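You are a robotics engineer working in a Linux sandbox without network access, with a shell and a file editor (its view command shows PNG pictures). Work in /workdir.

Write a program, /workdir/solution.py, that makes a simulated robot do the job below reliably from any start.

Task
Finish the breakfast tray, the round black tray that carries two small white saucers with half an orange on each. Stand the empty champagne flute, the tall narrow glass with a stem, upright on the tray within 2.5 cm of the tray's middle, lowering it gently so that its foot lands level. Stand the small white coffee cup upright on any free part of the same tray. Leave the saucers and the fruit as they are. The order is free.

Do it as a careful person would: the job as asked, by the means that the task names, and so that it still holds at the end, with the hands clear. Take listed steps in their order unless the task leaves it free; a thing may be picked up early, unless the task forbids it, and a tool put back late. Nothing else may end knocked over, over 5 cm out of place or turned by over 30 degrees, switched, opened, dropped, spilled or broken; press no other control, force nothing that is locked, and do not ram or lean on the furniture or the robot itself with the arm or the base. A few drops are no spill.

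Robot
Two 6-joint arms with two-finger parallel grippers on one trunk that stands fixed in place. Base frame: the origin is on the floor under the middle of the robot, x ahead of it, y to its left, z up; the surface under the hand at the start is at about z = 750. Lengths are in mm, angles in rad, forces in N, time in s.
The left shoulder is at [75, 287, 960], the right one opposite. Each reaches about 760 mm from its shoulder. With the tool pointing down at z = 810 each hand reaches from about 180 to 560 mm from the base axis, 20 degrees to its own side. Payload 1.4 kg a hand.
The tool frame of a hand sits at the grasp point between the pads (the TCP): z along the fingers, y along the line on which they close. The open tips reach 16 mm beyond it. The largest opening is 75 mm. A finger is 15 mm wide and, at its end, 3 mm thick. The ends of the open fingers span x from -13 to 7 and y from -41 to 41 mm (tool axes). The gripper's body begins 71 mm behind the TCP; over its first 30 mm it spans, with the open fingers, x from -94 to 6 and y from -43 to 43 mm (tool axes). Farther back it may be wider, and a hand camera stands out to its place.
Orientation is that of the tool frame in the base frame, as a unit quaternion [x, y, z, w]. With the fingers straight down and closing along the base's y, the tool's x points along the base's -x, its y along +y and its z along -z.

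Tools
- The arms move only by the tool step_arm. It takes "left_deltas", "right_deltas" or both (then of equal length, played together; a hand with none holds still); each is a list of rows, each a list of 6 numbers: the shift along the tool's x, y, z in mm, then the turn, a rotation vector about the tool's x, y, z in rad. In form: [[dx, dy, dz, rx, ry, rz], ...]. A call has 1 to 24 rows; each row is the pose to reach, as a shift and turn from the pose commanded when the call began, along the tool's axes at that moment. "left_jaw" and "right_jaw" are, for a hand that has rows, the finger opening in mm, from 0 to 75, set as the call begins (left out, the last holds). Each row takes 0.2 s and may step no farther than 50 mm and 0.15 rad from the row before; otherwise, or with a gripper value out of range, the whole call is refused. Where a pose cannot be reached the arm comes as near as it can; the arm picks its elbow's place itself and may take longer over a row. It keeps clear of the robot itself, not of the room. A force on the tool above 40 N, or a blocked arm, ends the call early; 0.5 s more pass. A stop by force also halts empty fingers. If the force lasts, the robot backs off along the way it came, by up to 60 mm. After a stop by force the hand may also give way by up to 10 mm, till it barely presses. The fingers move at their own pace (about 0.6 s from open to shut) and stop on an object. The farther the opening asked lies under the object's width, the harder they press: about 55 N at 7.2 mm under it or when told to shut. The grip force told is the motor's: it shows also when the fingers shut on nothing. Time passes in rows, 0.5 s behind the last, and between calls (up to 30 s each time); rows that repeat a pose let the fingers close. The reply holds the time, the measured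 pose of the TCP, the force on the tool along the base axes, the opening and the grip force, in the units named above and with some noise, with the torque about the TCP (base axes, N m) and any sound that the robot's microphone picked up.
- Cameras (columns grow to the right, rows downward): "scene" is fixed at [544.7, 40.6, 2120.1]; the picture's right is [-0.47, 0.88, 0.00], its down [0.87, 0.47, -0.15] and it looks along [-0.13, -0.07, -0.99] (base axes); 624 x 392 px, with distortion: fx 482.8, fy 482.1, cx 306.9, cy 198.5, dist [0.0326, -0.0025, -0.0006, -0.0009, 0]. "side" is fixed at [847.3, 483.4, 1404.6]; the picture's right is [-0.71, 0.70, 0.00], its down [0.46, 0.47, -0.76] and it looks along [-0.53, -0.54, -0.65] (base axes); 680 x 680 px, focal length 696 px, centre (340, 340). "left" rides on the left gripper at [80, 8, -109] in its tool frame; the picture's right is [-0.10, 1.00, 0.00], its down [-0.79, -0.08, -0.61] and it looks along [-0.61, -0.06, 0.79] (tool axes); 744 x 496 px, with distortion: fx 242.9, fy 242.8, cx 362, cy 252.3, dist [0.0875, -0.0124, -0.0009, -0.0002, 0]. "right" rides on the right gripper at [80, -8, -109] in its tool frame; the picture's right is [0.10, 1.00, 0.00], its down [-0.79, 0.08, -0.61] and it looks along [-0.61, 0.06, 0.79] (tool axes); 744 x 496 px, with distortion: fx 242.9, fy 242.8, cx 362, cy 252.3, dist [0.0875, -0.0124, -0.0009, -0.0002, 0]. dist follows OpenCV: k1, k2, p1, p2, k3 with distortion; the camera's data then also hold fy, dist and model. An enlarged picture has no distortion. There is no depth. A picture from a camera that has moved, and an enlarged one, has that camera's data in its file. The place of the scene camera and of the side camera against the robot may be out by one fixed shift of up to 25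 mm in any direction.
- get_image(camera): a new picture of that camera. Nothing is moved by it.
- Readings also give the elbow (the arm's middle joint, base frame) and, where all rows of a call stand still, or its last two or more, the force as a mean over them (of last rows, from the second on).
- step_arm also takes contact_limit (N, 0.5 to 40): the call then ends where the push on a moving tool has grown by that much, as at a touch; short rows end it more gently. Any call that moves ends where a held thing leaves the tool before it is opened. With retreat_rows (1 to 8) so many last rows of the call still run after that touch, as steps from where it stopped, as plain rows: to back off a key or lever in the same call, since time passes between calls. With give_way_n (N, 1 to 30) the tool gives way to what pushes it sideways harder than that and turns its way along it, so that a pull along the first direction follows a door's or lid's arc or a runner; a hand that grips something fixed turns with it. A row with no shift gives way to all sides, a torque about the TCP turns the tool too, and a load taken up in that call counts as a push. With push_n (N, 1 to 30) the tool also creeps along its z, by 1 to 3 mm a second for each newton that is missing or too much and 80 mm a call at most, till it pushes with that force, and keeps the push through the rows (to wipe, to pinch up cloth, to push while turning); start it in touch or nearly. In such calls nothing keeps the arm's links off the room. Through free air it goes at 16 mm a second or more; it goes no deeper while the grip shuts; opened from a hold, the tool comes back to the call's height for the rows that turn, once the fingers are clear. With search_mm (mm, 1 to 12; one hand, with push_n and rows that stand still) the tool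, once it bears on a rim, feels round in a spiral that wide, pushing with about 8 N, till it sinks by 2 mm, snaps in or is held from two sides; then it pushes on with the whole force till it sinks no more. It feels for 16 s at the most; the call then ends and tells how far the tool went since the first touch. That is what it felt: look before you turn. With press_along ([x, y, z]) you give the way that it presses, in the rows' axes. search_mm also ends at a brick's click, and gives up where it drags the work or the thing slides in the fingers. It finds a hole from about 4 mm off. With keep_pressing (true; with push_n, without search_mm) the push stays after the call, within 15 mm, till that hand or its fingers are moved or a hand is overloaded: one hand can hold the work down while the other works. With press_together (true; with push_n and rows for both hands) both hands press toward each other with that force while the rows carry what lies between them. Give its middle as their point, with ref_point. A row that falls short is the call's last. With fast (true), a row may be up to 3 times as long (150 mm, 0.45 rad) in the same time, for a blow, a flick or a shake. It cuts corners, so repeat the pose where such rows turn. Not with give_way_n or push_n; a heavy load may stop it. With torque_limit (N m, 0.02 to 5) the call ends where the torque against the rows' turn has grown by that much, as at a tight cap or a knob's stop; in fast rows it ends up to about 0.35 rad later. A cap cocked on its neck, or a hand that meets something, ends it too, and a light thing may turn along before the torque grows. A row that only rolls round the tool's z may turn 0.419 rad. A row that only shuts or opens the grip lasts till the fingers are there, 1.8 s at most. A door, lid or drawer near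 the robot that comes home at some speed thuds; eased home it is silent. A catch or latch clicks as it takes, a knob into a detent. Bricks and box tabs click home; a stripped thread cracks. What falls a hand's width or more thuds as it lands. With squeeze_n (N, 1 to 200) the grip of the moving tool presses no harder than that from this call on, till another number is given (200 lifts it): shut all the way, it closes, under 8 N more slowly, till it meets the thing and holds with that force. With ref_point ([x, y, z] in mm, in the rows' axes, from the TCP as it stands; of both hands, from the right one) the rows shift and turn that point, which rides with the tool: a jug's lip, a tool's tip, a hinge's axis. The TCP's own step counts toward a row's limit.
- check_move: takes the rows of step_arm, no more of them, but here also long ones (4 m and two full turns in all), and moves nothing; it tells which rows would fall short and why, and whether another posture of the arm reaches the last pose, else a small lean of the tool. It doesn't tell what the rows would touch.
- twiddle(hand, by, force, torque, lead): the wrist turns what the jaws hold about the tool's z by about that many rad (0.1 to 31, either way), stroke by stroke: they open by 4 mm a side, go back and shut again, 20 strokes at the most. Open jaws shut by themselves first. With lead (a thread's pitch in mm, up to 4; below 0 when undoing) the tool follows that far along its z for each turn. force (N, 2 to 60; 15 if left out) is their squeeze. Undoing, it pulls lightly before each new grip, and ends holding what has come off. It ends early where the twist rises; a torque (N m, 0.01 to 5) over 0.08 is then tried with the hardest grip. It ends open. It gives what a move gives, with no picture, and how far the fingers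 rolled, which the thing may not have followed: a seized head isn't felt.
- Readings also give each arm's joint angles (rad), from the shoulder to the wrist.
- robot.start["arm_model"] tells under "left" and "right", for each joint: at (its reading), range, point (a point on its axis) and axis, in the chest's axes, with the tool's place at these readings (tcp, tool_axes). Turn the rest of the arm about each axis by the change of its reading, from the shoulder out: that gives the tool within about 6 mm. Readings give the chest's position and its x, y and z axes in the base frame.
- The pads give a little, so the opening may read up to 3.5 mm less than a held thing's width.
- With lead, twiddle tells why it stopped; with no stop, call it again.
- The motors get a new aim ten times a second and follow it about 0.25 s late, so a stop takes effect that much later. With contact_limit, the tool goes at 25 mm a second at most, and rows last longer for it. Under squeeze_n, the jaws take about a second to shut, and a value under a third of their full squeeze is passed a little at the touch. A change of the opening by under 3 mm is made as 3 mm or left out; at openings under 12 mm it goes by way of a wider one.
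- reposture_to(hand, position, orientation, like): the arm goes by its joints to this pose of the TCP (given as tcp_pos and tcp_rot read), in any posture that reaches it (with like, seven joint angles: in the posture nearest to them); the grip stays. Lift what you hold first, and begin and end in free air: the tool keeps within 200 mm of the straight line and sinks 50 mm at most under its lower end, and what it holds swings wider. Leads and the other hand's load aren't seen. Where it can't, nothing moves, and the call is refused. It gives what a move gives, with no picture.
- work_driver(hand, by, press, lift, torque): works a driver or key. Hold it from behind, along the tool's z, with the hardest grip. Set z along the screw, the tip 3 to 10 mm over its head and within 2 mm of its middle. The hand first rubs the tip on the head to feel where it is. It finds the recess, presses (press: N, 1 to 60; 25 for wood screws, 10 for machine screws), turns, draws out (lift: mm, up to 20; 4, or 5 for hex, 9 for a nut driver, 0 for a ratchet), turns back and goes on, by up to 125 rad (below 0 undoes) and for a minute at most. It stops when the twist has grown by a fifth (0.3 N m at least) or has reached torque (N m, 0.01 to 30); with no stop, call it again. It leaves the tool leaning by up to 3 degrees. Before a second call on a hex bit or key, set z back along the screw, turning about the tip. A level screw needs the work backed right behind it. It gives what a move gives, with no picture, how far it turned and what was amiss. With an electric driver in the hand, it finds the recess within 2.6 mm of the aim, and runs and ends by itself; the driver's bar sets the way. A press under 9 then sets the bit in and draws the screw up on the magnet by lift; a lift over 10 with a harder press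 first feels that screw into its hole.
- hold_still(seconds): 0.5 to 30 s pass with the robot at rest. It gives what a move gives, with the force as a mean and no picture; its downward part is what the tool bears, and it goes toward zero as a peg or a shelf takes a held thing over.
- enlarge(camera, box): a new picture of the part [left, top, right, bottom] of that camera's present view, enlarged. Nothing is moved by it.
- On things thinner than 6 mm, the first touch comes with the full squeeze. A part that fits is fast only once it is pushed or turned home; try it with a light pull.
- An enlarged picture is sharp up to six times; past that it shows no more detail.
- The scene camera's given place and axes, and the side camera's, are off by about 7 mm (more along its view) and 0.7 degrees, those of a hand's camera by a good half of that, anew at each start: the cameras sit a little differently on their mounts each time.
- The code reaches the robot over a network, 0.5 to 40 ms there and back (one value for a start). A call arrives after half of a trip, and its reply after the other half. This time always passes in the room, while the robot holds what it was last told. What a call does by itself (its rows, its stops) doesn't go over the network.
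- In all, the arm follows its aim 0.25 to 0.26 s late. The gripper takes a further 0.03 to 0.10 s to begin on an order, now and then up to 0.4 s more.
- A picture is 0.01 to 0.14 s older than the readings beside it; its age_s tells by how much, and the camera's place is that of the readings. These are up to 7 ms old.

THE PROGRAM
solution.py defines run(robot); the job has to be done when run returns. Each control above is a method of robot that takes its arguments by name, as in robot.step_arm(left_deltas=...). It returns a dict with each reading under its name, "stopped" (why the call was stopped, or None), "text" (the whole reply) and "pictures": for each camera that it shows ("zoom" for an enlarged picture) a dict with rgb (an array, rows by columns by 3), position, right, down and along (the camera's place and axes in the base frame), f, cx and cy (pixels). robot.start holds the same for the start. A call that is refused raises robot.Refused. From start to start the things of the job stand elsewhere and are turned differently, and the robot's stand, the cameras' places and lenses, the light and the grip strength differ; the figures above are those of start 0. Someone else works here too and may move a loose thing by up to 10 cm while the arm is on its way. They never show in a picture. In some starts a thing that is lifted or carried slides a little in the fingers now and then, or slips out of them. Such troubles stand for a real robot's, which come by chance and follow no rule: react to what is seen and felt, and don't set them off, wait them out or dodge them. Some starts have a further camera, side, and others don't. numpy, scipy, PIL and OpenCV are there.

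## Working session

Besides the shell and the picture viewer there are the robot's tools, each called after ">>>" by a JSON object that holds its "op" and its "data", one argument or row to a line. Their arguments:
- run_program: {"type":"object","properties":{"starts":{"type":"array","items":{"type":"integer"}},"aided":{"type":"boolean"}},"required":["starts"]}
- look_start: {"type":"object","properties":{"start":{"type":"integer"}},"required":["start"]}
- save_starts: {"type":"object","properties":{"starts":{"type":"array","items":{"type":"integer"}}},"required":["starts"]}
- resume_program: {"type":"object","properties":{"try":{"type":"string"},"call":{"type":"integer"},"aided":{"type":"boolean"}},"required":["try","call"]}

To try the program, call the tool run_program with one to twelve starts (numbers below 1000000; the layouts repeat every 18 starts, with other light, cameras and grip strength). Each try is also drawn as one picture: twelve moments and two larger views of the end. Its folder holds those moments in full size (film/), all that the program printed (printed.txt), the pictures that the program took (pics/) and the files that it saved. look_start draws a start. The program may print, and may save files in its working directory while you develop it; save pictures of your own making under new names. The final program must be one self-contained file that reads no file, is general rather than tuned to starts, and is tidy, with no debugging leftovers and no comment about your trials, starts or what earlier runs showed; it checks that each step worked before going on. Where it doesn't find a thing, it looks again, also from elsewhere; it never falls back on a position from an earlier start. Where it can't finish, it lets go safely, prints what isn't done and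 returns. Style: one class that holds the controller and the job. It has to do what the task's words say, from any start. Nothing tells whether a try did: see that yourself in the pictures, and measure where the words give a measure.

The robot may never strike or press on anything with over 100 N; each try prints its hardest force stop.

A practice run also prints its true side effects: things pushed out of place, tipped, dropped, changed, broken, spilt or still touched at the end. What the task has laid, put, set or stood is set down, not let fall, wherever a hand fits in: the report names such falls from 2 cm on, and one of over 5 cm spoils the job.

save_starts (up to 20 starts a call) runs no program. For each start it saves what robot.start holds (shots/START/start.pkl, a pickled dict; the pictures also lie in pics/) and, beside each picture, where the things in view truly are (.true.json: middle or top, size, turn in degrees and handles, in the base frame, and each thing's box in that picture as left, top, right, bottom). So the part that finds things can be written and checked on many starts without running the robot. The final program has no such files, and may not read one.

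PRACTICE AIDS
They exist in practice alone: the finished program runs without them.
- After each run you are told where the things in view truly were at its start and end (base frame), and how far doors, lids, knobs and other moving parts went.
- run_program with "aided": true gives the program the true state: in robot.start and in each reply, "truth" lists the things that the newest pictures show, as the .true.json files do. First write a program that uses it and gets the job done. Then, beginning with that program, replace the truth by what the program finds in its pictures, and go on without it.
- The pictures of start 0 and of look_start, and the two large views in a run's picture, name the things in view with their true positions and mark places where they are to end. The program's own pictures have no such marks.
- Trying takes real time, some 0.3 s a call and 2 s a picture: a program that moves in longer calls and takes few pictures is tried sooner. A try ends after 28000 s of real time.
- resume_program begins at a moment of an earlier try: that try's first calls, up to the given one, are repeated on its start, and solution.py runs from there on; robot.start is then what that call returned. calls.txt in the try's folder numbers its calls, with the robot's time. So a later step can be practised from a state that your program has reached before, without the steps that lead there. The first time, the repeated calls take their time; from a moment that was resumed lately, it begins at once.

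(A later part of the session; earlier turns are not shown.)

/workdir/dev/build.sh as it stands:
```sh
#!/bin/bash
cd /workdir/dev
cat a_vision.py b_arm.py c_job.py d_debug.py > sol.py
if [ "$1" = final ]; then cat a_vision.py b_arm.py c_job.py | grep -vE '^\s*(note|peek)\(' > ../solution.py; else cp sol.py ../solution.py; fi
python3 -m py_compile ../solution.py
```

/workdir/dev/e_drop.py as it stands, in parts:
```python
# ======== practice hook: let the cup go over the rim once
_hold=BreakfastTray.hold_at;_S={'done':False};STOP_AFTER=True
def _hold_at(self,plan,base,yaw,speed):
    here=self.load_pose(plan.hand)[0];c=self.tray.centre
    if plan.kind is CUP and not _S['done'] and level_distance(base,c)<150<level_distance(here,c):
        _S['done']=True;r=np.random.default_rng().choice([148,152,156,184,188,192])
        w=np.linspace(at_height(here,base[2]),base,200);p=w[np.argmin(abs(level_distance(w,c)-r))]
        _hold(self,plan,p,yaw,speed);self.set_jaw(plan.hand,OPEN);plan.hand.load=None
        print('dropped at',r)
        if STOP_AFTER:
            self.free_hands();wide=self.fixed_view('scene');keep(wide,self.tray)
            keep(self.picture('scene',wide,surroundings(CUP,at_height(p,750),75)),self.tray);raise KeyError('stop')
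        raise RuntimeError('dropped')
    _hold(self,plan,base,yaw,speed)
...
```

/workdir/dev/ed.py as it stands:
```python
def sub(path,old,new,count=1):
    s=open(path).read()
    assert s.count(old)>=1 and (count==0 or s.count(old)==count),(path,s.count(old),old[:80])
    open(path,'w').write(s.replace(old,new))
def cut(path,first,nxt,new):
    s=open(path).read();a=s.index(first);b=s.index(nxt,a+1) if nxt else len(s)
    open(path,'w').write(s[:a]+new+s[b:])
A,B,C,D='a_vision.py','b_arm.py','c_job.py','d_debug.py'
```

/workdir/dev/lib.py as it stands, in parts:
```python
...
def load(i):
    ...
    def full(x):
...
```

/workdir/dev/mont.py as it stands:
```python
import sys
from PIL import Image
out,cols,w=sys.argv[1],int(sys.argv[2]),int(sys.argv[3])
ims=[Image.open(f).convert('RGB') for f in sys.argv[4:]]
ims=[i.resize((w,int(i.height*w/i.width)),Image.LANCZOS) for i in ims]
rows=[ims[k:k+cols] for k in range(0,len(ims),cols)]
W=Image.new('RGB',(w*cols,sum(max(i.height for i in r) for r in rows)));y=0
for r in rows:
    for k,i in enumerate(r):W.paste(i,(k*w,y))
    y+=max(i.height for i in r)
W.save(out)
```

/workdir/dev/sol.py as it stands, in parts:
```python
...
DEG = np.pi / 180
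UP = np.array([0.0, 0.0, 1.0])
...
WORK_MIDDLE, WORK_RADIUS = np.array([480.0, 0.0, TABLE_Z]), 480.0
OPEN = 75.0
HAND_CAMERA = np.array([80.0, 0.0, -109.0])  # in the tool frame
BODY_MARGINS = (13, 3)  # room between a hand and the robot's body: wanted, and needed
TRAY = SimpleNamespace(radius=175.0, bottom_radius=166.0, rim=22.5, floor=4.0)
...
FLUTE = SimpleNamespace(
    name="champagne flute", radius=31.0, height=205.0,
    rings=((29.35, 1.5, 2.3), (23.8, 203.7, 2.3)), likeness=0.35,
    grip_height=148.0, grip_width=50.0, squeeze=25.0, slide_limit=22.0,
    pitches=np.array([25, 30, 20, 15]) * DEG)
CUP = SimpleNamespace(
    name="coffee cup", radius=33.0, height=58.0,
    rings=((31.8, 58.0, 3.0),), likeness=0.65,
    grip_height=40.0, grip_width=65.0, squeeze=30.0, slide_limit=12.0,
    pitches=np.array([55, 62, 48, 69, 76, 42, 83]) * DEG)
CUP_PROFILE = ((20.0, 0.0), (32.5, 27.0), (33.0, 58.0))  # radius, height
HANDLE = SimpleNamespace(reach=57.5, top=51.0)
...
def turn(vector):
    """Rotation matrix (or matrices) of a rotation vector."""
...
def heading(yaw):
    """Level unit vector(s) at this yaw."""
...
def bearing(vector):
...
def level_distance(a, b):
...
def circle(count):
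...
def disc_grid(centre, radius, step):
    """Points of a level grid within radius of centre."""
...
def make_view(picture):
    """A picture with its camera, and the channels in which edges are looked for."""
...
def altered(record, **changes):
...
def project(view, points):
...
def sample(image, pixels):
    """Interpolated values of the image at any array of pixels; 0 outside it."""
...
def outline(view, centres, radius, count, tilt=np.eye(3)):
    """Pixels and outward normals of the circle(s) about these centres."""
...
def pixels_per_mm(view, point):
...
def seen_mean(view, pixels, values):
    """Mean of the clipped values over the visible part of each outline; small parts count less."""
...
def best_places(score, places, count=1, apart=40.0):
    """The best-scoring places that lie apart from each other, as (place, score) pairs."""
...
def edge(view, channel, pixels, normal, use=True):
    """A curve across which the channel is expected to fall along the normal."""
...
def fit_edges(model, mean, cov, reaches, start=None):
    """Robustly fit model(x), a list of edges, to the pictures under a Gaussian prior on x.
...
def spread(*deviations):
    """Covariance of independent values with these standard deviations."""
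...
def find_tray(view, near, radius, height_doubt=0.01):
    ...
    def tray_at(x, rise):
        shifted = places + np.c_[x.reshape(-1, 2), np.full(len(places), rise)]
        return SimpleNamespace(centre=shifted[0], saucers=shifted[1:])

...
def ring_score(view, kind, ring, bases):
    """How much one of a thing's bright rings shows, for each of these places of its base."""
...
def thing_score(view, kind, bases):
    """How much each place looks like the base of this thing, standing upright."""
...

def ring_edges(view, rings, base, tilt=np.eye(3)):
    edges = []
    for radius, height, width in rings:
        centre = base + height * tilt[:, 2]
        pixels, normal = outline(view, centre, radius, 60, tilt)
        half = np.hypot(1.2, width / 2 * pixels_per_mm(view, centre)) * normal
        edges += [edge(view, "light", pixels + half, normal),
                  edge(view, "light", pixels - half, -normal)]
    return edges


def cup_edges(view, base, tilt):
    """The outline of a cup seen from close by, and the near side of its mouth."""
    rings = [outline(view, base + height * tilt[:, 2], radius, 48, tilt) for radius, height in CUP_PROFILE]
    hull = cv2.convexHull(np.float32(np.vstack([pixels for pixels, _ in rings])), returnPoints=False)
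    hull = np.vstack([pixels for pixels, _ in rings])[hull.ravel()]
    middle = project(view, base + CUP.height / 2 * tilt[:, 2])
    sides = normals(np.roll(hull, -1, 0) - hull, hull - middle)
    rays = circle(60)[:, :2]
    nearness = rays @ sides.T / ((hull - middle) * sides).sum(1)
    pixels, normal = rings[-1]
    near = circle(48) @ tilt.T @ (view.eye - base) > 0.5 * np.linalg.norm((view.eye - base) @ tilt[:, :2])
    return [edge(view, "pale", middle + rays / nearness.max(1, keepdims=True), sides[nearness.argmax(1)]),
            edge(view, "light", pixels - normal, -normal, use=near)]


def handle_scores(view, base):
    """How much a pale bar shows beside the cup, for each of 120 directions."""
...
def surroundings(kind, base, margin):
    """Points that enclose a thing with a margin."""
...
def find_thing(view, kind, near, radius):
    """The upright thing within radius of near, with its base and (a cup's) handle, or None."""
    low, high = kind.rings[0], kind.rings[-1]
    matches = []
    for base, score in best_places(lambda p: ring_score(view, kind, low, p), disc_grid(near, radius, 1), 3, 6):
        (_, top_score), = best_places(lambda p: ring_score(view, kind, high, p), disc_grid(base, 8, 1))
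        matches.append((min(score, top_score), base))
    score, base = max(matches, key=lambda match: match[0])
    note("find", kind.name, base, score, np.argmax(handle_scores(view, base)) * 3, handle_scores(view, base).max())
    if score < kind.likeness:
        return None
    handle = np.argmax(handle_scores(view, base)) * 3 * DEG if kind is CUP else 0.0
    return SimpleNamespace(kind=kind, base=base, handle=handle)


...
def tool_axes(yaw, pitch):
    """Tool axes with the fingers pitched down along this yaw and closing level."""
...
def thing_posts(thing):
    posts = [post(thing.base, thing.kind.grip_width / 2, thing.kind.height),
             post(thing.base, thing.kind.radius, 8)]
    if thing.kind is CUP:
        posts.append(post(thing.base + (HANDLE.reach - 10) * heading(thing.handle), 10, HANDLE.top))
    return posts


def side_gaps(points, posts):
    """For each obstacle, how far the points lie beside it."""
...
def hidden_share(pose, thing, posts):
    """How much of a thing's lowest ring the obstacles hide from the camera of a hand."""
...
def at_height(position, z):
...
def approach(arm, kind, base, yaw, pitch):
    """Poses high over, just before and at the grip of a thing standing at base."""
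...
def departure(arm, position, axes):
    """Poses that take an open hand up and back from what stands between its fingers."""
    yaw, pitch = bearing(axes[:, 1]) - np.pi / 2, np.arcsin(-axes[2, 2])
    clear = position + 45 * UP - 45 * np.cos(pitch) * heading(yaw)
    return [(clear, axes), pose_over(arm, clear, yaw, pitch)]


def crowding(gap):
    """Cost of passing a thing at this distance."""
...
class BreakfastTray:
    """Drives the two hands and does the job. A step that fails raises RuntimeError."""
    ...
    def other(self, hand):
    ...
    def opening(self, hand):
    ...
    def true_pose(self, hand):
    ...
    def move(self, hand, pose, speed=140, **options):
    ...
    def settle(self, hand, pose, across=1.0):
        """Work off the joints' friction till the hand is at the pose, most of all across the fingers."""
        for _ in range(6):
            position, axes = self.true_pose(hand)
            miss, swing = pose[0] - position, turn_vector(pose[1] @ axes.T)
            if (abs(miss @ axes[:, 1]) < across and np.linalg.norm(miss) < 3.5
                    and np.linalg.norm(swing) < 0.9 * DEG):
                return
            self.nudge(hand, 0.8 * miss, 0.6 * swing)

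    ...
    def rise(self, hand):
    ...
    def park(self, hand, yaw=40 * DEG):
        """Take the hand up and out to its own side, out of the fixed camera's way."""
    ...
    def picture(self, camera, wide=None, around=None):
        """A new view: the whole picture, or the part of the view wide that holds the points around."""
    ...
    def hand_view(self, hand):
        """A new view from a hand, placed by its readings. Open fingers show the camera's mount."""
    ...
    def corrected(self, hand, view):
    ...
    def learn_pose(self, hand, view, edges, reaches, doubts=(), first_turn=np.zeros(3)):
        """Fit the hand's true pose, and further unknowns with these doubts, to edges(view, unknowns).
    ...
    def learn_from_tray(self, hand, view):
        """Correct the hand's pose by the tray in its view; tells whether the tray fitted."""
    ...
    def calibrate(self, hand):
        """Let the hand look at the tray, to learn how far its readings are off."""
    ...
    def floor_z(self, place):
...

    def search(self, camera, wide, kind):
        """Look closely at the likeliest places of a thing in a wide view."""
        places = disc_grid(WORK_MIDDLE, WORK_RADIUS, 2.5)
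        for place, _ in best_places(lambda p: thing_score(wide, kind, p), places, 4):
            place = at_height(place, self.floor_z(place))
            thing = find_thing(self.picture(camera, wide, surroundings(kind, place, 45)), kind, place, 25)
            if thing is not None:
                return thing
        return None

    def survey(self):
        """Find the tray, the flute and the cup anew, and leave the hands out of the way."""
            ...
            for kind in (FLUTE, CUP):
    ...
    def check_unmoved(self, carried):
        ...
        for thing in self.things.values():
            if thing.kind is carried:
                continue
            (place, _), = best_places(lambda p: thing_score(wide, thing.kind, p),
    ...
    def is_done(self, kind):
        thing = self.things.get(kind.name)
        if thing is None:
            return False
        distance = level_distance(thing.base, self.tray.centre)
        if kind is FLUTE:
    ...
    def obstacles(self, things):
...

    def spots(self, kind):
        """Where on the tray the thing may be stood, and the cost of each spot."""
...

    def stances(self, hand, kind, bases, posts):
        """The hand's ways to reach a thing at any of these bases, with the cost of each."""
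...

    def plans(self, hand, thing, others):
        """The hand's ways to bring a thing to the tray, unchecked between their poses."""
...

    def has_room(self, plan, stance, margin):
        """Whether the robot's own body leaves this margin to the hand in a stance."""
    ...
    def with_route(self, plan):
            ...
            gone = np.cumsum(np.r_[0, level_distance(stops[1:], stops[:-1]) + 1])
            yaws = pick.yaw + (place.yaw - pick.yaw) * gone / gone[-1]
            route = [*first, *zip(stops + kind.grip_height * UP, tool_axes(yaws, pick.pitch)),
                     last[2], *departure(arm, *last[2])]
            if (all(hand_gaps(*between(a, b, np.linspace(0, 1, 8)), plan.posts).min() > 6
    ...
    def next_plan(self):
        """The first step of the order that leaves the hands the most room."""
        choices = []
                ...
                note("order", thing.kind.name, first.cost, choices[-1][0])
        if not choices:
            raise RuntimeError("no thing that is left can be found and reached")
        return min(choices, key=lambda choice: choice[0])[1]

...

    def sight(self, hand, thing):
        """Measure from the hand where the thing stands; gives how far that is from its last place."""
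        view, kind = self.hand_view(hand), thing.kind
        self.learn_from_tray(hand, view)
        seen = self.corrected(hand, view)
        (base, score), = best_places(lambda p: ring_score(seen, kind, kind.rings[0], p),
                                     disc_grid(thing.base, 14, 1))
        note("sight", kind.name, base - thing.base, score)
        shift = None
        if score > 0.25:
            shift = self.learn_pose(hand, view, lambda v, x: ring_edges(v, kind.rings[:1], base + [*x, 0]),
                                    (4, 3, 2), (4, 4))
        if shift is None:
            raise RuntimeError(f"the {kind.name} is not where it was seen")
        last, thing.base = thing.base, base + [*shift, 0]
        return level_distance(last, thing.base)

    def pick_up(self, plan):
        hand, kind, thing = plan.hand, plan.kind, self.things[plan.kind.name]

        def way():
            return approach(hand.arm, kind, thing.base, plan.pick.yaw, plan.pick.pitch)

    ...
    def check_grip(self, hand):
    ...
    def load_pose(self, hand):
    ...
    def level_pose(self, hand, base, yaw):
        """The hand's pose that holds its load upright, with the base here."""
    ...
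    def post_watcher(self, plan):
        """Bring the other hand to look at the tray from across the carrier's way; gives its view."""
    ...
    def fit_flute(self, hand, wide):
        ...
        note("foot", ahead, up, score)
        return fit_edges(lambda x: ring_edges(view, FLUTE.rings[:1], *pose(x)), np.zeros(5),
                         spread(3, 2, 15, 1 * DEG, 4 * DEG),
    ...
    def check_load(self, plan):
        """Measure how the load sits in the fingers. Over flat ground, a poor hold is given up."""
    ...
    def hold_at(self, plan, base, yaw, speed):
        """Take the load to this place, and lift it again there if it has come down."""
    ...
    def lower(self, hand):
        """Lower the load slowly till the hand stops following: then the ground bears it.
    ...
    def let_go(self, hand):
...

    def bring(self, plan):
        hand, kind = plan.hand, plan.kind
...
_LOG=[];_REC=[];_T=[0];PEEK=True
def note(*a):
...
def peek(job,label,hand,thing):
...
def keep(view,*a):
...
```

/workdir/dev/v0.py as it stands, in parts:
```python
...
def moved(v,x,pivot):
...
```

>>> {"op": "run_program", "data": {
  "starts": [56,59,62,65,67,71],
  "aided": true
}}

```text
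start 56: the program ran to its end; ended at 64 s after 78 calls; force stops 0; side effects: none; picture: runs/015_start56/film.png
truly, at the start (base frame, mm): champagne flute middle [589.0, -154.0, 852.0], turned 140.0 degrees; round tray middle [530.0, 100.0, 762.0], turned 180.0 degrees; coffee cup middle [339.0, -198.0, 779.0], turned 153.0 degrees; orange half middle [530.0, -5.0, 774.0], turned 180.0 degrees; orange half middle [530.0, 205.0, 774.0], turned 180.0 degrees; saucer middle [530.0, -5.0, 756.0], turned 180.0 degrees; saucer middle [530.0, 205.0, 756.0], turned 180.0 degrees
truly, at the end (base frame, mm): champagne flute middle [589.0, -154.0, 852.0], turned 140.0 degrees; round tray middle [530.0, 100.0, 762.0], turned 180.0 degrees; coffee cup middle [411.0, 15.0, 784.0], turned -146.0 degrees; orange half middle [530.0, 205.0, 774.0], turned 180.0 degrees
dropped at 152
CRASH KeyError('stop') <FrameSummary file solution.py, line 1320 in _hold_at>

start 59: the program ran to its end; ended at 113 s after 126 calls; force stops 0; side effects: cup tipped; picture: runs/015_start59/film.png
truly, at the start (base frame, mm): champagne flute middle [579.0, -162.0, 852.0], turned -158.0 degrees; round tray middle [530.0, 100.0, 762.0], turned 180.0 degrees; coffee cup middle [416.0, -214.0, 779.0], turned -151.0 degrees; orange half middle [530.0, 205.0, 774.0], turned 180.0 degrees; saucer middle [530.0, 205.0, 756.0], turned 180.0 degrees; orange half middle [530.0, -5.0, 774.0], turned 180.0 degrees; saucer middle [530.0, -5.0, 756.0], turned 180.0 degrees
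truly, at the end (base frame, mm): champagne flute middle [579.0, -162.0, 852.0], turned -158.0 degrees; round tray middle [530.0, 100.0, 762.0], turned 180.0 degrees; coffee cup middle [452.0, 10.0, 794.0], turned -166.0 degrees
Setback: the coffee cup has slid in the fingers.
dropped at 184
CRASH KeyError('stop') <FrameSummary file solution.py, line 1320 in _hold_at>

start 62: the program ran to its end; ended at 67 s after 77 calls; force stops 0; side effects: none; picture: runs/015_start62/film.png
truly, at the start (base frame, mm): champagne flute middle [617.0, -267.0, 852.0], turned 177.0 degrees; round tray middle [580.0, 50.0, 762.0], turned 180.0 degrees; coffee cup middle [455.0, -256.0, 779.0], turned 139.0 degrees; orange half middle [580.0, -55.0, 774.0], turned 180.0 degrees; orange half middle [580.0, 155.0, 774.0], turned 180.0 degrees; saucer middle [580.0, -55.0, 756.0], turned 180.0 degrees; saucer middle [580.0, 155.0, 756.0], turned 180.0 degrees
truly, at the end (base frame, mm): champagne flute middle [617.0, -267.0, 852.0], turned 177.0 degrees; round tray middle [580.0, 50.0, 762.0], turned 180.0 degrees; coffee cup middle [452.0, -6.0, 783.0], turned -171.0 degrees
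dropped at 148
CRASH KeyError('stop') <FrameSummary file solution.py, line 1320 in _hold_at>

start 65: the program ran to its end; ended at 63 s after 65 calls; force stops 0; side effects: coffee cup was let fall 3 cm into its place; picture: runs/015_start65/film.png
truly, at the start (base frame, mm): champagne flute middle [683.0, -214.0, 852.0], turned -126.0 degrees; round tray middle [580.0, 50.0, 762.0], turned 180.0 degrees; coffee cup middle [349.0, -181.0, 779.0], turned -103.0 degrees; orange half middle [580.0, 155.0, 774.0], turned 180.0 degrees; saucer middle [580.0, 155.0, 756.0], turned 180.0 degrees; orange half middle [580.0, -55.0, 774.0], turned 180.0 degrees; saucer middle [580.0, -55.0, 756.0], turned 180.0 degrees
truly, at the end (base frame, mm): champagne flute middle [683.0, -214.0, 852.0], turned -126.0 degrees; round tray middle [580.0, 50.0, 762.0], turned 180.0 degrees; coffee cup middle [462.0, -32.0, 783.0], turned -138.0 degrees
dropped at 148
CRASH KeyError('stop') <FrameSummary file solution.py, line 1320 in _hold_at>

start 67: the program ran to its end; ended at 66 s after 69 calls; force stops 0; side effects: cup tipped; coffee cup was let fall 2 cm into its place; picture: runs/015_start67/film.png
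truly, at the start (base frame, mm): champagne flute middle [602.0, -168.0, 852.0], turned 100.0 degrees; round tray middle [530.0, 100.0, 762.0], turned 180.0 degrees; coffee cup middle [434.0, -179.0, 779.0], turned 178.0 degrees; orange half middle [530.0, 205.0, 774.0], turned 180.0 degrees; saucer middle [530.0, 205.0, 756.0], turned 180.0 degrees; orange half middle [530.0, -5.0, 774.0], turned 180.0 degrees; saucer middle [530.0, -5.0, 756.0], turned 180.0 degrees
truly, at the end (base frame, mm): champagne flute middle [602.0, -168.0, 852.0], turned 100.0 degrees; round tray middle [530.0, 100.0, 762.0], turned 180.0 degrees; coffee cup middle [451.0, 15.0, 794.0], turned -177.0 degrees; orange half middle [530.0, 205.0, 774.0], turned 180.0 degrees
dropped at 156
CRASH KeyError('stop') <FrameSummary file solution.py, line 1320 in _hold_at>

start 71: the program ran to its end; ended at 84 s after 190 calls; force stops 0; side effects: cup tipped; coffee cup was let fall 3 cm into its place; picture: runs/015_start71/film.png
truly, at the start (base frame, mm): champagne flute middle [517.0, -238.0, 852.0], turned 1.0 degrees; round tray middle [480.0, 50.0, 762.0], turned 180.0 degrees; coffee cup middle [245.0, -255.0, 779.0], turned 165.0 degrees; orange half middle [480.0, -55.0, 774.0], turned 180.0 degrees; orange half middle [480.0, 155.0, 774.0], turned 180.0 degrees; saucer middle [480.0, -55.0, 756.0], turned 180.0 degrees; saucer middle [480.0, 155.0, 756.0], turned 180.0 degrees
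truly, at the end (base frame, mm): champagne flute middle [517.0, -238.0, 852.0], turned 1.0 degrees; round tray middle [480.0, 50.0, 762.0], turned 180.0 degrees; coffee cup middle [329.0, -127.0, 774.0], turned 177.0 degrees
Setback: the coffee cup is not where it was seen.
dropped at 192
CRASH KeyError('stop') <FrameSummary file solution.py, line 1320 in _hold_at>
```

```bash
cd /workdir/dev; F=""; for d in ../runs/015*; do F="$F $(ls $d/pics/*zoom.png | tail -1)"; grep "truth coffee" $d/log.txt | tail -1; done; python3 mont.py /tmp/m.png 3 400 $F; python3 - <<'EOF'
import pickle
s,rec=pickle.load(open('/workdir/runs/015_start56/rec.pkl','rb'))
print([t for t in rec[-1][2]['truth'] if 'cup' in t['name']])
EOF
```

```text
 73  55.7 truth coffee cup (411.0, 15.0, 784.0) 2 -146.00
121 104.3 truth coffee cup (452.0, 10.0, 794.0) 71 -166.00
 72  59.2 truth coffee cup (452.0, -6.0, 783.0) 0 -171.00
 60  55.1 truth coffee cup (462.0, -32.0, 783.0) 1 -138.00
 64  57.3 truth coffee cup (451.0, 15.0, 794.0) 71 -177.00
185  76.8 truth coffee cup (329.0, -127.0, 774.0) 69 177.00
[{'name': 'coffee cup', 'centre': [411.0, 15.0, 784.0], 'size': [90.0, 65.0, 58.0], 'yaw': -146.0, 'tilt': 2, 'foot_top_z': [753.0, 815.0]}]
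```

View /tmp/m.png

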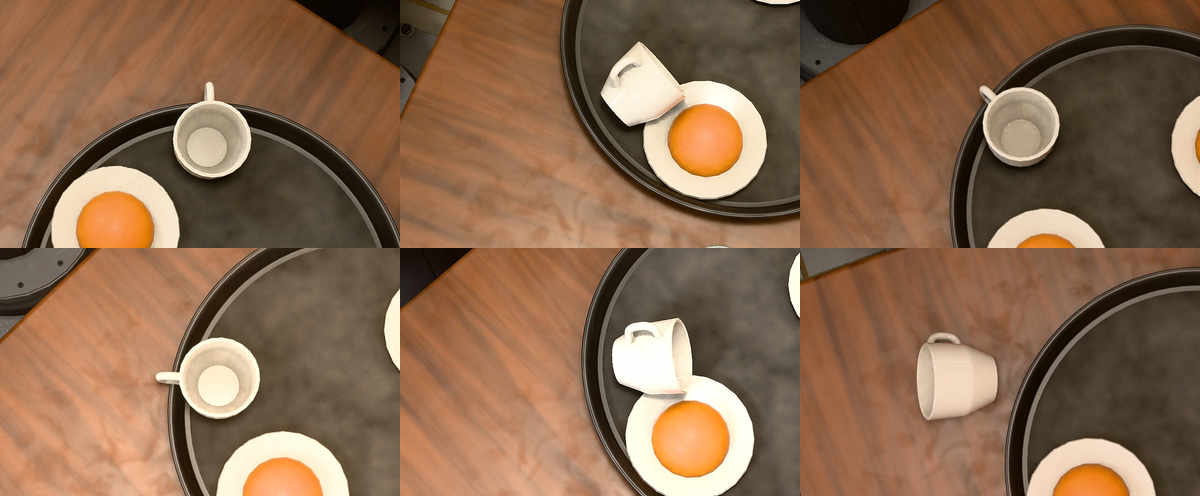

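```bash
cd /workdir/dev; cat > /tmp/e.py <<'EOF'
from ed import *
sub(A,'''CUP_PROFILE = (''','''# A cup that lies on its tapered side. Its base is taken to be the ground under the grip.
TIPPED_CUP = SimpleNamespace(
    name=CUP.name, radius=45.0, height=72.0, lean=70 * DEG,
    grip_height=35.0, grip_width=CUP.grip_width, squeeze=CUP.squeeze,
    pitches=np.arange(42, 134, 7) * DEG)
CUP_PROFILE = (''')
sub(A,'''    """The upright thing within radius of near, with its base and (a cup's) handle, or None."""''','''    """The upright thing within radius of near, or None. A cup's yaw is that of its handle."""''')
sub(A,'''    handle = np.argmax(handle_scores(view, base)) * 3 * DEG if kind is CUP else 0.0
    return SimpleNamespace(kind=kind, base=base, handle=handle)
''','''    yaw = np.argmax(handle_scores(view, base)) * 3 * DEG if kind is CUP else 0.0
    return SimpleNamespace(kind=kind, base=base, yaw=yaw)


def shifted(thing, change):
    """The thing, moved by a change of x, y and yaw."""
    return altered(thing, base=thing.base + [*change[:2], 0], yaw=thing.yaw + change[2])


def thing_edges(view, thing):
    """The edges by which a thing's place is measured."""
    if thing.kind is not TIPPED_CUP:
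        return ring_edges(view, thing.kind.rings[0], thing.base)
    tilt = turn(TIPPED_CUP.lean * heading(thing.yaw + np.pi / 2))
    return cup_edges(view, thing.base + TIPPED_CUP.grip_height * UP - CUP.grip_height * tilt[:, 2], tilt)


def patch_score(view, places):
    """How much a pale patch of a cup's size shows over each place."""
    inner, outer = (project(view, places[:, None] + radius * circle(16) + TIPPED_CUP.grip_height * UP)
                    for radius in (18, 50))
    return seen_mean(view, outer, (sample(view.pale, inner).min(1)[:, None] - sample(view.pale, outer)) / 3)


def find_tipped_cup(view, near):
    """The cup that lies on its side near this place, or None. Its yaw is that of its mouth."""
    cup = SimpleNamespace(kind=TIPPED_CUP, base=near, yaw=0.0)
    reaches = np.geomspace(max(3, 14 * pixels_per_mm(view, near)), 3, 6)
    fit = max((fit_edges(lambda x: thing_edges(view, shifted(cup, x)), [0, 0, yaw],
                         spread(15, 15, 30 * DEG), reaches)
               for yaw in np.arange(0, 360, 20) * DEG), key=lambda fit: fit.support)
    note("tipped", near, fit.x[:2], fit.x[2] / DEG, fit.support)
    return shifted(cup, fit.x) if fit.support > 0.4 else None
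''')
cut(A,'def ring_edges(','def cup_edges(','''def ring_edges(view, ring, base, tilt=np.eye(3)):
    """The outer and the inner edge of one of a thing's bright rings."""
    radius, height, width = ring
    centre = base + height * tilt[:, 2]
    pixels, normal = outline(view, centre, radius, 60, tilt)
    half = np.hypot(1.2, width / 2 * pixels_per_mm(view, centre)) * normal
    return [edge(view, "light", pixels + half, normal), edge(view, "light", pixels - half, -normal)]


''')
sub(A,'''        shifted = places + np.c_[x.reshape(-1, 2), np.full(len(places), rise)]
        return SimpleNamespace(centre=shifted[0], saucers=shifted[1:])''','''        moved = places + np.c_[x.reshape(-1, 2), np.full(len(places), rise)]
        return SimpleNamespace(centre=moved[0], saucers=moved[1:])''')
sub(B,'heading(thing.handle)','heading(thing.yaw)')
sub(B,'np.arcsin(-axes[2, 2])','np.arctan2(-axes[2, 2], -axes[2, 0])')
sub(C,'ring_edges(view, FLUTE.rings[:1], *pose(x))','ring_edges(view, FLUTE.rings[0], *pose(x))')
cut(C,'    def search(self','    def survey(','''    def closer_looks(self, camera, wide, kind, score):
        """Enlarged views of the best-scoring places on the table, each with its place."""
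        for place, _ in best_places(score, disc_grid(WORK_MIDDLE, WORK_RADIUS, 2.5), 4):
            place = at_height(place, self.floor_z(place))
            yield self.picture(camera, wide, surroundings(kind, place, 45)), place

    def search(self, camera, wide, kind):
        """The thing, if it shows at one of its likeliest places in a wide view; else None."""
        for view, place in self.closer_looks(camera, wide, kind, lambda p: thing_score(wide, kind, p)):
            if thing := find_thing(view, kind, place, 25):
                return thing
        if kind is CUP:
            for view, place in self.closer_looks(camera, wide, kind, lambda p: patch_score(wide, p)):
                if thing := find_tipped_cup(view, place):
                    return thing
        return None

''')
sub(C,'''            if thing.kind is carried:
''','''            if thing.kind is carried or thing.kind is TIPPED_CUP:
''')
sub(C,'''        if thing is None:
            return False
        distance''','''        if thing is None or thing.kind is TIPPED_CUP:
            return False
        distance''')
cut(C,'    def spots(','    def stances(','''    def free_spot(self, kind, near, posts):
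        """The nearest place where a thing can stand clear of the obstacles."""
        spots = disc_grid(near, 150, 3)
        spots = spots[side_gaps(spots, posts).min(0) > kind.radius]
        spot = spots[np.argmin(level_distance(spots, near))]
        return at_height(spot, self.floor_z(spot))

    def spots(self, thing, posts):
        """Where the thing may be stood, and the cost of each spot."""
        middle = self.tray.centre + TRAY.floor * UP
        if thing.kind is TIPPED_CUP:
            return self.free_spot(thing.kind, thing.base, posts)[None], np.zeros(1)
        spots = middle[None] if thing.kind is FLUTE else middle + 102 * circle(36)
        costs = crowding(side_gaps(spots, posts) - thing.kind.radius).sum(0)
        return spots[np.isfinite(costs)], costs[np.isfinite(costs)]

''')
cut(C,'    def plans(','    def has_room(','''    def pick_cost(self, hand, thing, pick, posts):
        """What speaks against a stance for picking up: a blocked view, a failure, the cup's handle."""
        _, before, _ = approach(hand.arm, thing.kind, pick.base, pick.yaw, pick.pitch)
        cost = 10 * sum(level_distance(failed.base, pick.base) < 15
                        and abs(failed.yaw - pick.yaw) < 15 * DEG for failed in self.failed_picks)
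        askew = np.arccos(abs(np.cos(thing.yaw - pick.yaw))) / DEG
        if thing.kind is TIPPED_CUP:
            return cost + crowding(45 - 3 * askew)
        if thing.kind is CUP:
            cost += crowding(65 - 1.5 * askew)
        return cost + 100 * hidden_share(before, thing, posts) ** 2

    def place_cost(self, thing, pick, place):
        """What speaks against a stance for setting down, after this one for picking up."""
        if thing.kind is TIPPED_CUP:
            lean = TIPPED_CUP.lean - (pick.pitch - place.pitch) * np.cos(thing.yaw - pick.yaw)
            return crowding(45 - 1.3 * abs(lean) / DEG) + 3 * abs(place.yaw - pick.yaw)
        if place.pitch != pick.pitch:
            return np.inf
        if thing.kind is FLUTE:
            return 0.0
        handle = place.base + HANDLE.reach * heading(thing.yaw + place.yaw - pick.yaw)
        distance = level_distance(handle, self.tray.centre)
        return crowding(min(distance - FLUTE.radius, TRAY.radius + 10 - distance))

    def plans(self, hand, thing, others):
        """The hand's ways to bring a thing to its spot, unchecked between their poses."""
        kind, posts = thing.kind, self.obstacles(others)
        crosses = hand.side * (thing.base - self.tray.centre)[1] < -60
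        if crosses and kind is FLUTE:
            return  # the other hand would have no room to watch
        spots, spot_costs = self.spots(thing, posts)
        places = self.stances(hand, kind, spots, posts)
        for pick in self.stances(hand, kind, thing.base[None], posts):
            pick.cost += self.pick_cost(hand, thing, pick, posts) + 3 * crosses
            for place in places if np.isfinite(pick.cost) else ():
                cost = pick.cost + place.cost + spot_costs[place.index] + self.place_cost(thing, pick, place)
                if np.isfinite(cost):
                    result = altered(thing, base=place.base, yaw=thing.yaw + place.yaw - pick.yaw)
                    yield SimpleNamespace(hand=hand, kind=kind, pick=pick, place=place, posts=posts,
                                          result=result, cost=cost)

''')
sub(C,'''            yaws = pick.yaw + (place.yaw - pick.yaw) * gone / gone[-1]
            route = [*first, *zip(stops + kind.grip_height * UP, tool_axes(yaws, pick.pitch)),''','''            yaws = pick.yaw + (place.yaw - pick.yaw) * gone / gone[-1]
            pitches = pick.pitch + (place.pitch - pick.pitch) * gone / gone[-1]
            route = [*first, *zip(stops + kind.grip_height * UP, tool_axes(yaws, pitches)),''')
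sub(C,'''        if not choices:
            raise RuntimeError("no thing that is left can be found and reached")
        return min(choices, key=lambda choice: choice[0])[1]''','''        return min(choices, key=lambda choice: choice[0])[1] if choices else None''')
sub(C,'that leaves the hands the most room."""','that leaves the hands the most room, or None."""')
cut(C,'    def sight(','    def pick_up(','''    def sight(self, hand, thing):
        """Measure from the hand where the thing is; gives how far that is from its last place."""
        view, kind, guess = self.hand_view(hand), thing.kind, thing
        self.learn_from_tray(hand, view)
        reaches, score = (12, 8, 6, 4), 1.0
        if kind is not TIPPED_CUP:
            seen = self.corrected(hand, view)
            (base, score), = best_places(lambda p: ring_score(seen, kind, kind.rings[0], p),
                                         disc_grid(thing.base, 14, 1))
            note("sight", kind.name, base - thing.base, score)
            guess, reaches = altered(thing, base=base), (4, 3, 2)
        change = None
        if score > 0.25:
            change = self.learn_pose(hand, view, lambda v, x: thing_edges(v, shifted(guess, x)),
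                                     reaches, (4, 4, 5 * DEG))
        if change is None:
            raise RuntimeError(f"the {kind.name} is not where it was seen")
        last, found = thing.base, shifted(guess, change)
        thing.base, thing.yaw = found.base, found.yaw
        return level_distance(last, thing.base)

''')
sub(C,'''        position, axes = self.true_pose(hand)
        hand.load = SimpleNamespace(
            kind=kind, slip=np.zeros(5), frame=axes.T @ turn(plan.pick.yaw * UP),
            held_at=(thing.base + kind.grip_height * UP - position) @ axes)
        self.check_grip(hand)
''','''        self.note_load(plan, thing.base, plan.pick.yaw)

    def note_load(self, plan, base, yaw):
        """Check and remember that the hand holds a thing whose base is now here."""
        position, axes = self.true_pose(plan.hand)
        plan.hand.load = SimpleNamespace(
            kind=plan.kind, posts=plan.posts, slip=np.zeros(5), frame=axes.T @ turn(yaw * UP),
            held_at=(base + plan.kind.grip_height * UP - position) @ axes)
        self.check_grip(plan.hand)
''')
sub(C,'note_load','take_load',0)
cut(C,'    def bring(',None,'''    def stand_up(self, plan):
        """Lift a tipped cup and turn it so far that it will settle on its base."""
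        for pose in plan.route[3], plan.route[-4]:
            self.move(plan.hand, pose, 30)
            self.settle(plan.hand, pose, 3)
        self.take_load(plan, pose[0] - (CUP.grip_height + 4) * UP, plan.place.yaw)

    def carry(self, plan):
        """Lift the load, take it to its spot and hold it level just over that."""
        hand, kind = plan.hand, plan.kind
        plan.stops[0, :2] = self.things[kind.name].base[:2]
        self.hold_at(plan, plan.stops[0], plan.yaws[0], 40)
        for stop, yaw in zip(plan.stops[1:], plan.yaws[1:]):
            self.hold_at(plan, stop, yaw, 80)
        for height in (26, 18) if kind is FLUTE else (24,):
            self.settle(hand, self.level_pose(hand, plan.place.base + height * UP, plan.place.yaw), 2)
            self.check_load(plan)

    def bring(self, plan):
        hand, kind = plan.hand, plan.kind
        note("plan", hand.name, kind.name, plan.pick.pitch / DEG, plan.pick.yaw / DEG, plan.place.yaw / DEG, plan.pick.room, "z", plan.stops[0, 2] - 750, plan.place.pitch / DEG, (plan.stops - self.tray.centre)[:, :2].round().astype(int).tolist())
        if kind is FLUTE:
            plan.lookout = self.post_watcher(plan)
            self.flute_lowered = False
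        self.failed_picks.append(plan.pick)  # till it has worked
        self.pick_up(plan)
        self.failed_picks.pop()
        if kind is TIPPED_CUP:
            self.stand_up(plan)
        else:
            self.carry(plan)
        self.lower(hand)
        peek(self, "down", hand, plan.result)
        self.let_go(hand)
        self.flute_lowered |= kind is FLUTE
        self.park(self.other(hand))
        self.rise(hand)

    def free_hands(self):
        """Stand down what is still held on the nearest free ground, let go and withdraw."""
        for hand in self.hands:
            if hand.load is not None and self.opening(hand) > hand.load.kind.grip_width - 15:
                base, axes = self.load_pose(hand)
                spot = self.free_spot(hand.load.kind, base, hand.load.posts)
                spot[2] = max(base[2], spot[2] + 4)
                with suppress(RuntimeError):
                    self.settle(hand, self.level_pose(hand, spot, bearing(axes[:, 0])), 3)
                with suppress(RuntimeError):
                    self.lower(hand)
                    peek(self, "trouble", hand, hand.load)
            self.let_go(hand)
        for hand in sorted(self.hands, key=lambda hand: -hand.aim[0][2]):
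            self.park(hand)

    # ------------------------------------------------------------ the job

    def do_next(self):
        """Take on one of the things that are left; tells whether there was a way to."""
        for hand in self.hands:
            if hand.looked_from is None:
                self.calibrate(hand)
                self.park(hand)
        plan = self.next_plan()
        if plan is not None:
            self.bring(plan)
        return plan is not None

    def run(self):
        """Work in rounds. Each begins with free hands and a new look, which also checks the last."""
        idle_rounds = 0
        for rounds_left in range(ROUNDS, 0, -1):
            try:
                self.things = {}
                self.free_hands()
                self.survey()
                if (self.is_done(FLUTE) and self.is_done(CUP)) or idle_rounds > 1 or rounds_left <= 3:
                    break
                idle_rounds = 0 if self.do_next() else idle_rounds + 1
            except (RuntimeError, self.robot.Refused) as trouble:
                print(f"Setback: {trouble}.")
        for kind in (FLUTE, CUP):
            print(f"Done: the {kind.name} stands in its place on the tray." if self.is_done(kind)
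                  else f"Not done: the {kind.name} does not stand in its place on the tray.")


def run(robot):
    BreakfastTray(robot).run()
''')
sub(A,'OPEN = 75.0\n','ROUNDS = 18\nOPEN = 75.0\n')
EOF
python3 - < /tmp/e.py && ./build.sh; cat > t14.py <<'EOF'
from sol import *
import sol,pickle,glob,sys,time
def unkeep(k):
    n,cam,png,a=k;rgb=cv2.imdecode(png,1)
    v=make_view(dict(rgb=rgb,position=cam['eye'],right=cam['axes'][0],down=cam['axes'][1],along=cam['axes'][2],f=1,cx=0,cy=0))
    return altered(v,**cam),rgb,a
tiles=[]
for d in sorted(glob.glob('/workdir/runs/015*')):
    K=pickle.load(open(d+'/keep.pkl','rb'));(wide,_,_),(z,rgb,(tray,))=unkeep(K[-2]),unkeep(K[-1])
    c=best_places(lambda p:patch_score(wide,p),disc_grid(WORK_MIDDLE,WORK_RADIUS,2.5),4)
    p=c[0][0];p[2]+=4*(level_distance(p,tray.centre)<166);t=time.time()
    cup=find_tipped_cup(z,p);print([(x[:2].round().tolist(),round(float(s),2)) for x,s in c[:3]],sol._LOG[-1][10:],round(time.time()-t,1))
    if cup:
        for e in thing_edges(z,cup):
            for q,u in zip(e.pixels,np.broadcast_to(e.use,len(e.pixels))):
                if u: cv2.circle(rgb,tuple(np.int32(q.round()).tolist()),1,(0,0,255),-1)
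    tiles.append(cv2.resize(rgb,(500,314)))
cv2.imwrite('/tmp/m.png',np.hstack([tiles[i] for i in(1,4,5)])[...,::-1])
EOF
python3 t14.py; python3 --version
```

```text
[([422.0, 30.0], 0.71), ([255.0, -50.0], 0.65), ([200.0, -60.0], 0.48)] tipped [422.5 30. 754. ] [ 6. 10.5] 118.96 0.34 0.2
[([462.0, 12.0], 0.87), ([505.0, -292.0], 0.56), ([238.0, 130.0], 0.52)] tipped [462.5 12.5 754. ] [-2.1 2.4] 57.80 0.56 0.2
[([432.0, 0.0], 0.74), ([162.0, 48.0], 0.52), ([642.0, -318.0], 0.52)] tipped [432.5 0. 754. ] [ 7.5 -4.6] 346.47 0.37 0.2
[([468.0, -12.0], 0.69), ([280.0, 140.0], 0.46), ([180.0, -100.0], 0.46)] tipped [467.5 -12.5 754. ] [-0.4 6.5] 9.03 0.30 0.2
[([470.0, 35.0], 0.89), ([192.0, 62.0], 0.82), ([560.0, -260.0], 0.7)] tipped [470. 35. 754.] [ 6.2 10.9] 45.86 0.58 0.2
[([342.0, -135.0], 0.84), ([490.0, 412.0], 0.56), ([192.0, -275.0], 0.52)] tipped [ 342.5 -135. 750. ] [ 0.1 -7.2] 253.94 0.70 0.2
Python 3.13.15
```

View /tmp/m.png

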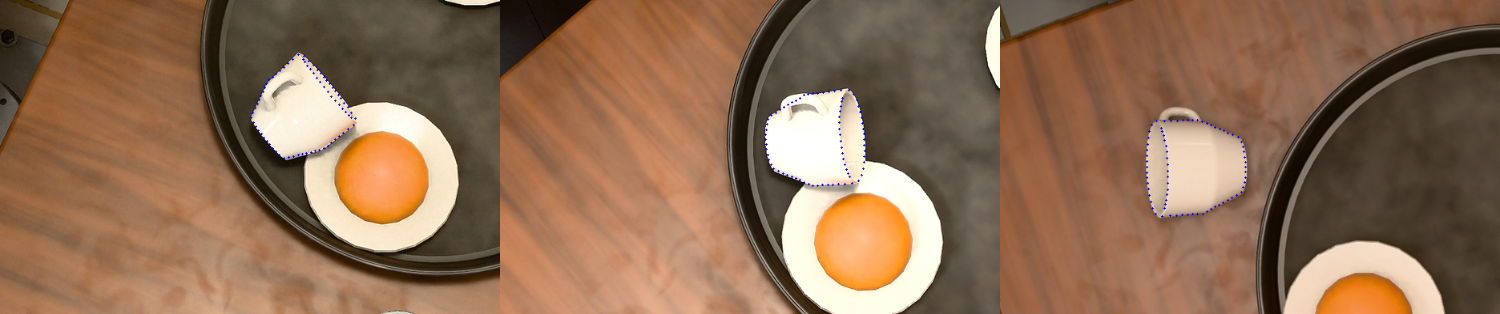

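```bash
cd /workdir/dev; sed -i 's/if fit.support > 0.4 else None/if fit.support > 0.44 else None/' a_vision.py; sed -i 's/STOP_AFTER=True/STOP_AFTER=False/; s/\[148,152,156,184,188,192\]/[158,165,175,184,190,195]/' e_drop.py; ./build.sh; cat e_drop.py >> ../solution.py
```

```text
(no output)
```

>>> {"op": "run_program", "data": {
  "starts": [56,62,67,71],
  "aided": true
}}

```text
start 56: the program ran to its end; ended at 223 s after 317 calls; force stops 0; side effects: cup tipped; picture: runs/016_start56/film.png
truly, at the start (base frame, mm): champagne flute middle [589.0, -154.0, 852.0], turned 140.0 degrees; round tray middle [530.0, 100.0, 762.0], turned 180.0 degrees; coffee cup middle [339.0, -198.0, 779.0], turned 153.0 degrees; orange half middle [530.0, -5.0, 774.0], turned 180.0 degrees; orange half middle [530.0, 205.0, 774.0], turned 180.0 degrees; saucer middle [530.0, -5.0, 756.0], turned 180.0 degrees; saucer middle [530.0, 205.0, 756.0], turned 180.0 degrees
truly, at the end (base frame, mm): champagne flute middle [533.0, 101.0, 856.0], turned 164.0 degrees; round tray middle [530.0, 100.0, 762.0], turned 180.0 degrees; coffee cup middle [430.0, 35.0, 794.0], turned 180.0 degrees; orange half middle [530.0, 205.0, 774.0], turned 180.0 degrees
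dropped at 158
Setback: dropped.
Done: the champagne flute stands in its place on the tray.
Not done: the coffee cup does not stand in its place on the tray.

start 62: the program ran to its end; ended at 235 s after 337 calls; force stops 0; side effects: cup tipped; picture: runs/016_start62/film.png
truly, at the start (base frame, mm): champagne flute middle [617.0, -267.0, 852.0], turned 177.0 degrees; round tray middle [580.0, 50.0, 762.0], turned 180.0 degrees; coffee cup middle [455.0, -256.0, 779.0], turned 139.0 degrees; orange half middle [580.0, -55.0, 774.0], turned 180.0 degrees; orange half middle [580.0, 155.0, 774.0], turned 180.0 degrees; saucer middle [580.0, -55.0, 756.0], turned 180.0 degrees; saucer middle [580.0, 155.0, 756.0], turned 180.0 degrees
truly, at the end (base frame, mm): champagne flute middle [589.0, 54.0, 856.0], turned -157.0 degrees; round tray middle [580.0, 50.0, 762.0], turned 180.0 degrees; coffee cup middle [478.0, -20.0, 794.0], turned -110.0 degrees
dropped at 158
Setback: dropped.
Done: the champagne flute stands in its place on the tray.
Not done: the coffee cup does not stand in its place on the tray.

start 67: the program ran to its end; ended at 255 s after 340 calls; force stops 0; side effects: cup tipped; picture: runs/016_start67/film.png
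truly, at the start (base frame, mm): champagne flute middle [602.0, -168.0, 852.0], turned 100.0 degrees; round tray middle [530.0, 100.0, 762.0], turned 180.0 degrees; coffee cup middle [434.0, -179.0, 779.0], turned 178.0 degrees; orange half middle [530.0, 205.0, 774.0], turned 180.0 degrees; saucer middle [530.0, 205.0, 756.0], turned 180.0 degrees; orange half middle [530.0, -5.0, 774.0], turned 180.0 degrees; saucer middle [530.0, -5.0, 756.0], turned 180.0 degrees
truly, at the end (base frame, mm): champagne flute middle [536.0, 105.0, 856.0], turned 105.0 degrees; round tray middle [530.0, 100.0, 762.0], turned 180.0 degrees; coffee cup middle [463.0, 1.0, 794.0], turned -103.0 degrees; orange half middle [530.0, 205.0, 774.0], turned 180.0 degrees
dropped at 158
Setback: dropped.
Done: the champagne flute stands in its place on the tray.
Not done: the coffee cup does not stand in its place on the tray.

start 71: the program ran to its end; ended at 143 s after 211 calls; force stops 0; side effects: cup tipped; coffee cup was let fall 3 cm into its place; picture: runs/016_start71/film.png
truly, at the start (base frame, mm): champagne flute middle [517.0, -238.0, 852.0], turned 1.0 degrees; round tray middle [480.0, 50.0, 762.0], turned 180.0 degrees; coffee cup middle [245.0, -255.0, 779.0], turned 165.0 degrees; orange half middle [480.0, -55.0, 774.0], turned 180.0 degrees; orange half middle [480.0, 155.0, 774.0], turned 180.0 degrees; saucer middle [480.0, -55.0, 756.0], turned 180.0 degrees; saucer middle [480.0, 155.0, 756.0], turned 180.0 degrees
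truly, at the end (base frame, mm): champagne flute middle [484.0, 51.0, 856.0], turned 53.0 degrees; round tray middle [480.0, 50.0, 762.0], turned 180.0 degrees; coffee cup middle [305.0, -76.0, 774.0], turned -126.0 degrees
dropped at 190
Setback: dropped.
Done: the champagne flute stands in its place on the tray.
Not done: the coffee cup does not stand in its place on the tray.
```

```bash
cd /workdir/dev; for d in ../runs/016*; do echo $d; sed -n '/dropped at/,$p' $d/log.txt | grep -E "tipped|order|plan|PRINT|cpu" | cut -c1-130 | head -14; done
```

```text
../runs/016_start56
 73  56.4 PRINT dropped at 158
 73  56.4 PRINT Setback: dropped.
 84  64.5 tipped [450. 37.5 754. ] [ 0. 10.3] 199.40 0.24
 85  64.5 tipped [255. -50. 750.] [-10.2 -7.8] 86.17 0.24
 86  64.5 tipped [200. -60. 750.] [14.4 -7.2] 225.47 0.23
 87  64.5 tipped [ 635. -270. 750.] [10.4 -2. ] 268.25 0.21
 93  64.5 tipped [445. 42.5 754. ] [13.3 3. ] 46.21 0.27
 94  64.5 tipped [ 605. -312.5 750. ] [-11.9 14.5] 89.71 0.28
 95  64.5 tipped [262.5 -95. 750. ] [ 0.4 13.9] 179.54 0.15
 96  64.5 tipped [195. -12.5 750. ] [2.1 4. ] 108.35 0.22
104  74.0 tipped [450. 37.5 754. ] [ 0.2 10.4] 199.58 0.25
105  74.0 tipped [255. -50. 750.] [-10.1 -7.8] 86.84 0.25
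106  74.0 tipped [200. -60. 750.] [ -3.4 -11.9] 180.53 0.22
107  74.0 tipped [ 635. -260. 750.] [ 10.4 -11.9] 268.41 0.21
../runs/016_start62
146 131.7 PRINT dropped at 158
146 131.7 PRINT Setback: dropped.
157 139.9 tipped [460. -25. 754.] [-0.7 8.4] 183.59 0.28
158 139.9 tipped [157.5 47.5 750. ] [-8.9 6. ] 251.61 0.25
159 139.9 tipped [ 160. -130. 750.] [ 5.2 -10.5] 177.87 0.26
160 139.9 tipped [157.5 87.5 750. ] [4.8 5.7] 181.52 0.25
166 139.9 tipped [270. 377.5 750. ] [-10.3 -11.3] 179.31 0.21
167 139.9 tipped [450. -15. 754.] [-2.8 -5.6] 218.37 0.31
168 139.9 tipped [280. 130. 750.] [ -1.2 -10.6] 222.22 0.15
169 139.9 tipped [165. 232.5 750. ] [ 7.3 -1.9] 182.71 0.19
177 150.0 tipped [457.5 -22.5 754. ] [4.3 0.5] 249.04 0.28
178 150.0 tipped [160. 47.5 750. ] [-11.5 6. ] 252.02 0.26
179 150.0 tipped [ 160. -127.5 750. ] [ 5.2 -13. ] 178.30 0.28
180 150.0 tipped [272.5 177.5 750. ] [-15.4 8.3] -8.45 0.19
../runs/016_start67
 65  61.3 PRINT dropped at 158
 65  61.3 PRINT Setback: dropped.
 76  69.9 tipped [470. 25. 754.] [ 9.6 -0.1] 272.54 0.30
 77  69.9 tipped [192.5 62.5 750. ] [ 0.8 13.9] 131.60 0.22
 78  69.9 tipped [ 560. -260. 750.] [-13.1 7.7] 86.15 0.23
 79  69.9 tipped [ 195. -107.5 750. ] [ 2.3 -13.2] 178.80 0.20
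 85  69.9 tipped [207.5 245. 750. ] [-5.6 -4.2] 182.27 0.29
 86  69.9 tipped [202.5 325. 750. ] [-4.3 1. ] 279.14 0.19
 87  69.9 tipped [265. 77.5 750. ] [ 6.9 -7.2] 221.98 0.14
 88  69.9 tipped [ 202.5 -177.5 750. ] [-6.5 -6. ] 252.30 0.21
 96  80.0 tipped [467.5 27.5 754. ] [ 4.9 -4.2] 230.69 0.26
 97  80.0 tipped [192.5 62.5 750. ] [4.2 2.7] 180.84 0.23
 98  80.0 tipped [ 560. -260. 750.] [-13.1 7.7] 86.22 0.22
 99  80.0 tipped [ 235. -112.5 750. ] [ 7.3 -1.6] 252.13 0.24
../runs/016_start71
112  58.4 PRINT dropped at 190
112  58.4 PRINT Setback: dropped.
123  65.9 tipped [317.5 -77.5 750. ] [-9.1 7.7] 157.45 0.56
129  65.9 order champagne flute 13.29 113.29
129  65.9 plan right champagne flute 25.00 7.16 59.09 13 z 39.50 25.00 [[38, -288], [50, -252], [61, -216], [90, -120], [119, -24]
195 133.2 tipped [317.5 -77.5 750. ] [-9.1 7.7] 157.47 0.56
203 133.2 tipped [317.5 -77.5 750. ] [-9.2 7.7] 157.43 0.56
211 133.2 tipped [317.5 -77.5 750. ] [-9.1 7.8] 157.46 0.56
211 133.2 PRINT Done: the champagne flute stands in its place on the tray.
211 133.2 PRINT Not done: the coffee cup does not stand in its place on the tray.
211 133.2 cpu 29.78
```

```bash
cd /workdir/dev; F=""; for d in ../runs/016*; do grep "truth coffee" $d/log.txt | tail -1; done; python3 - <<'EOF'
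import glob,cv2,numpy as np,pickle
T=[]
for d,n in(('56',84),('62',157),('67',76),('71',123)):
    s,rec=pickle.load(open(f'/workdir/runs/016_start{d}/rec.pkl','rb'))
    k=sum(len(o['pictures']) for _,_,o in rec[:n]);f=[x for x in sorted(glob.glob(f'/workdir/runs/016_start{d}/pics/*.png')) if '/000_' not in x]
    T.append(cv2.resize(cv2.imread(f[k-1]),(400,251)))
cv2.imwrite('/tmp/m.png',np.hstack(T))
EOF
```

```text
 73  56.4 truth coffee cup (430.0, 35.0, 794.0) 71 180.00
146 131.7 truth coffee cup (478.0, -20.0, 794.0) 71 -110.00
 65  61.3 truth coffee cup (463.0, 1.0, 794.0) 68 -103.00
113  60.1 truth coffee cup (305.0, -76.0, 774.0) 69 -126.00
```

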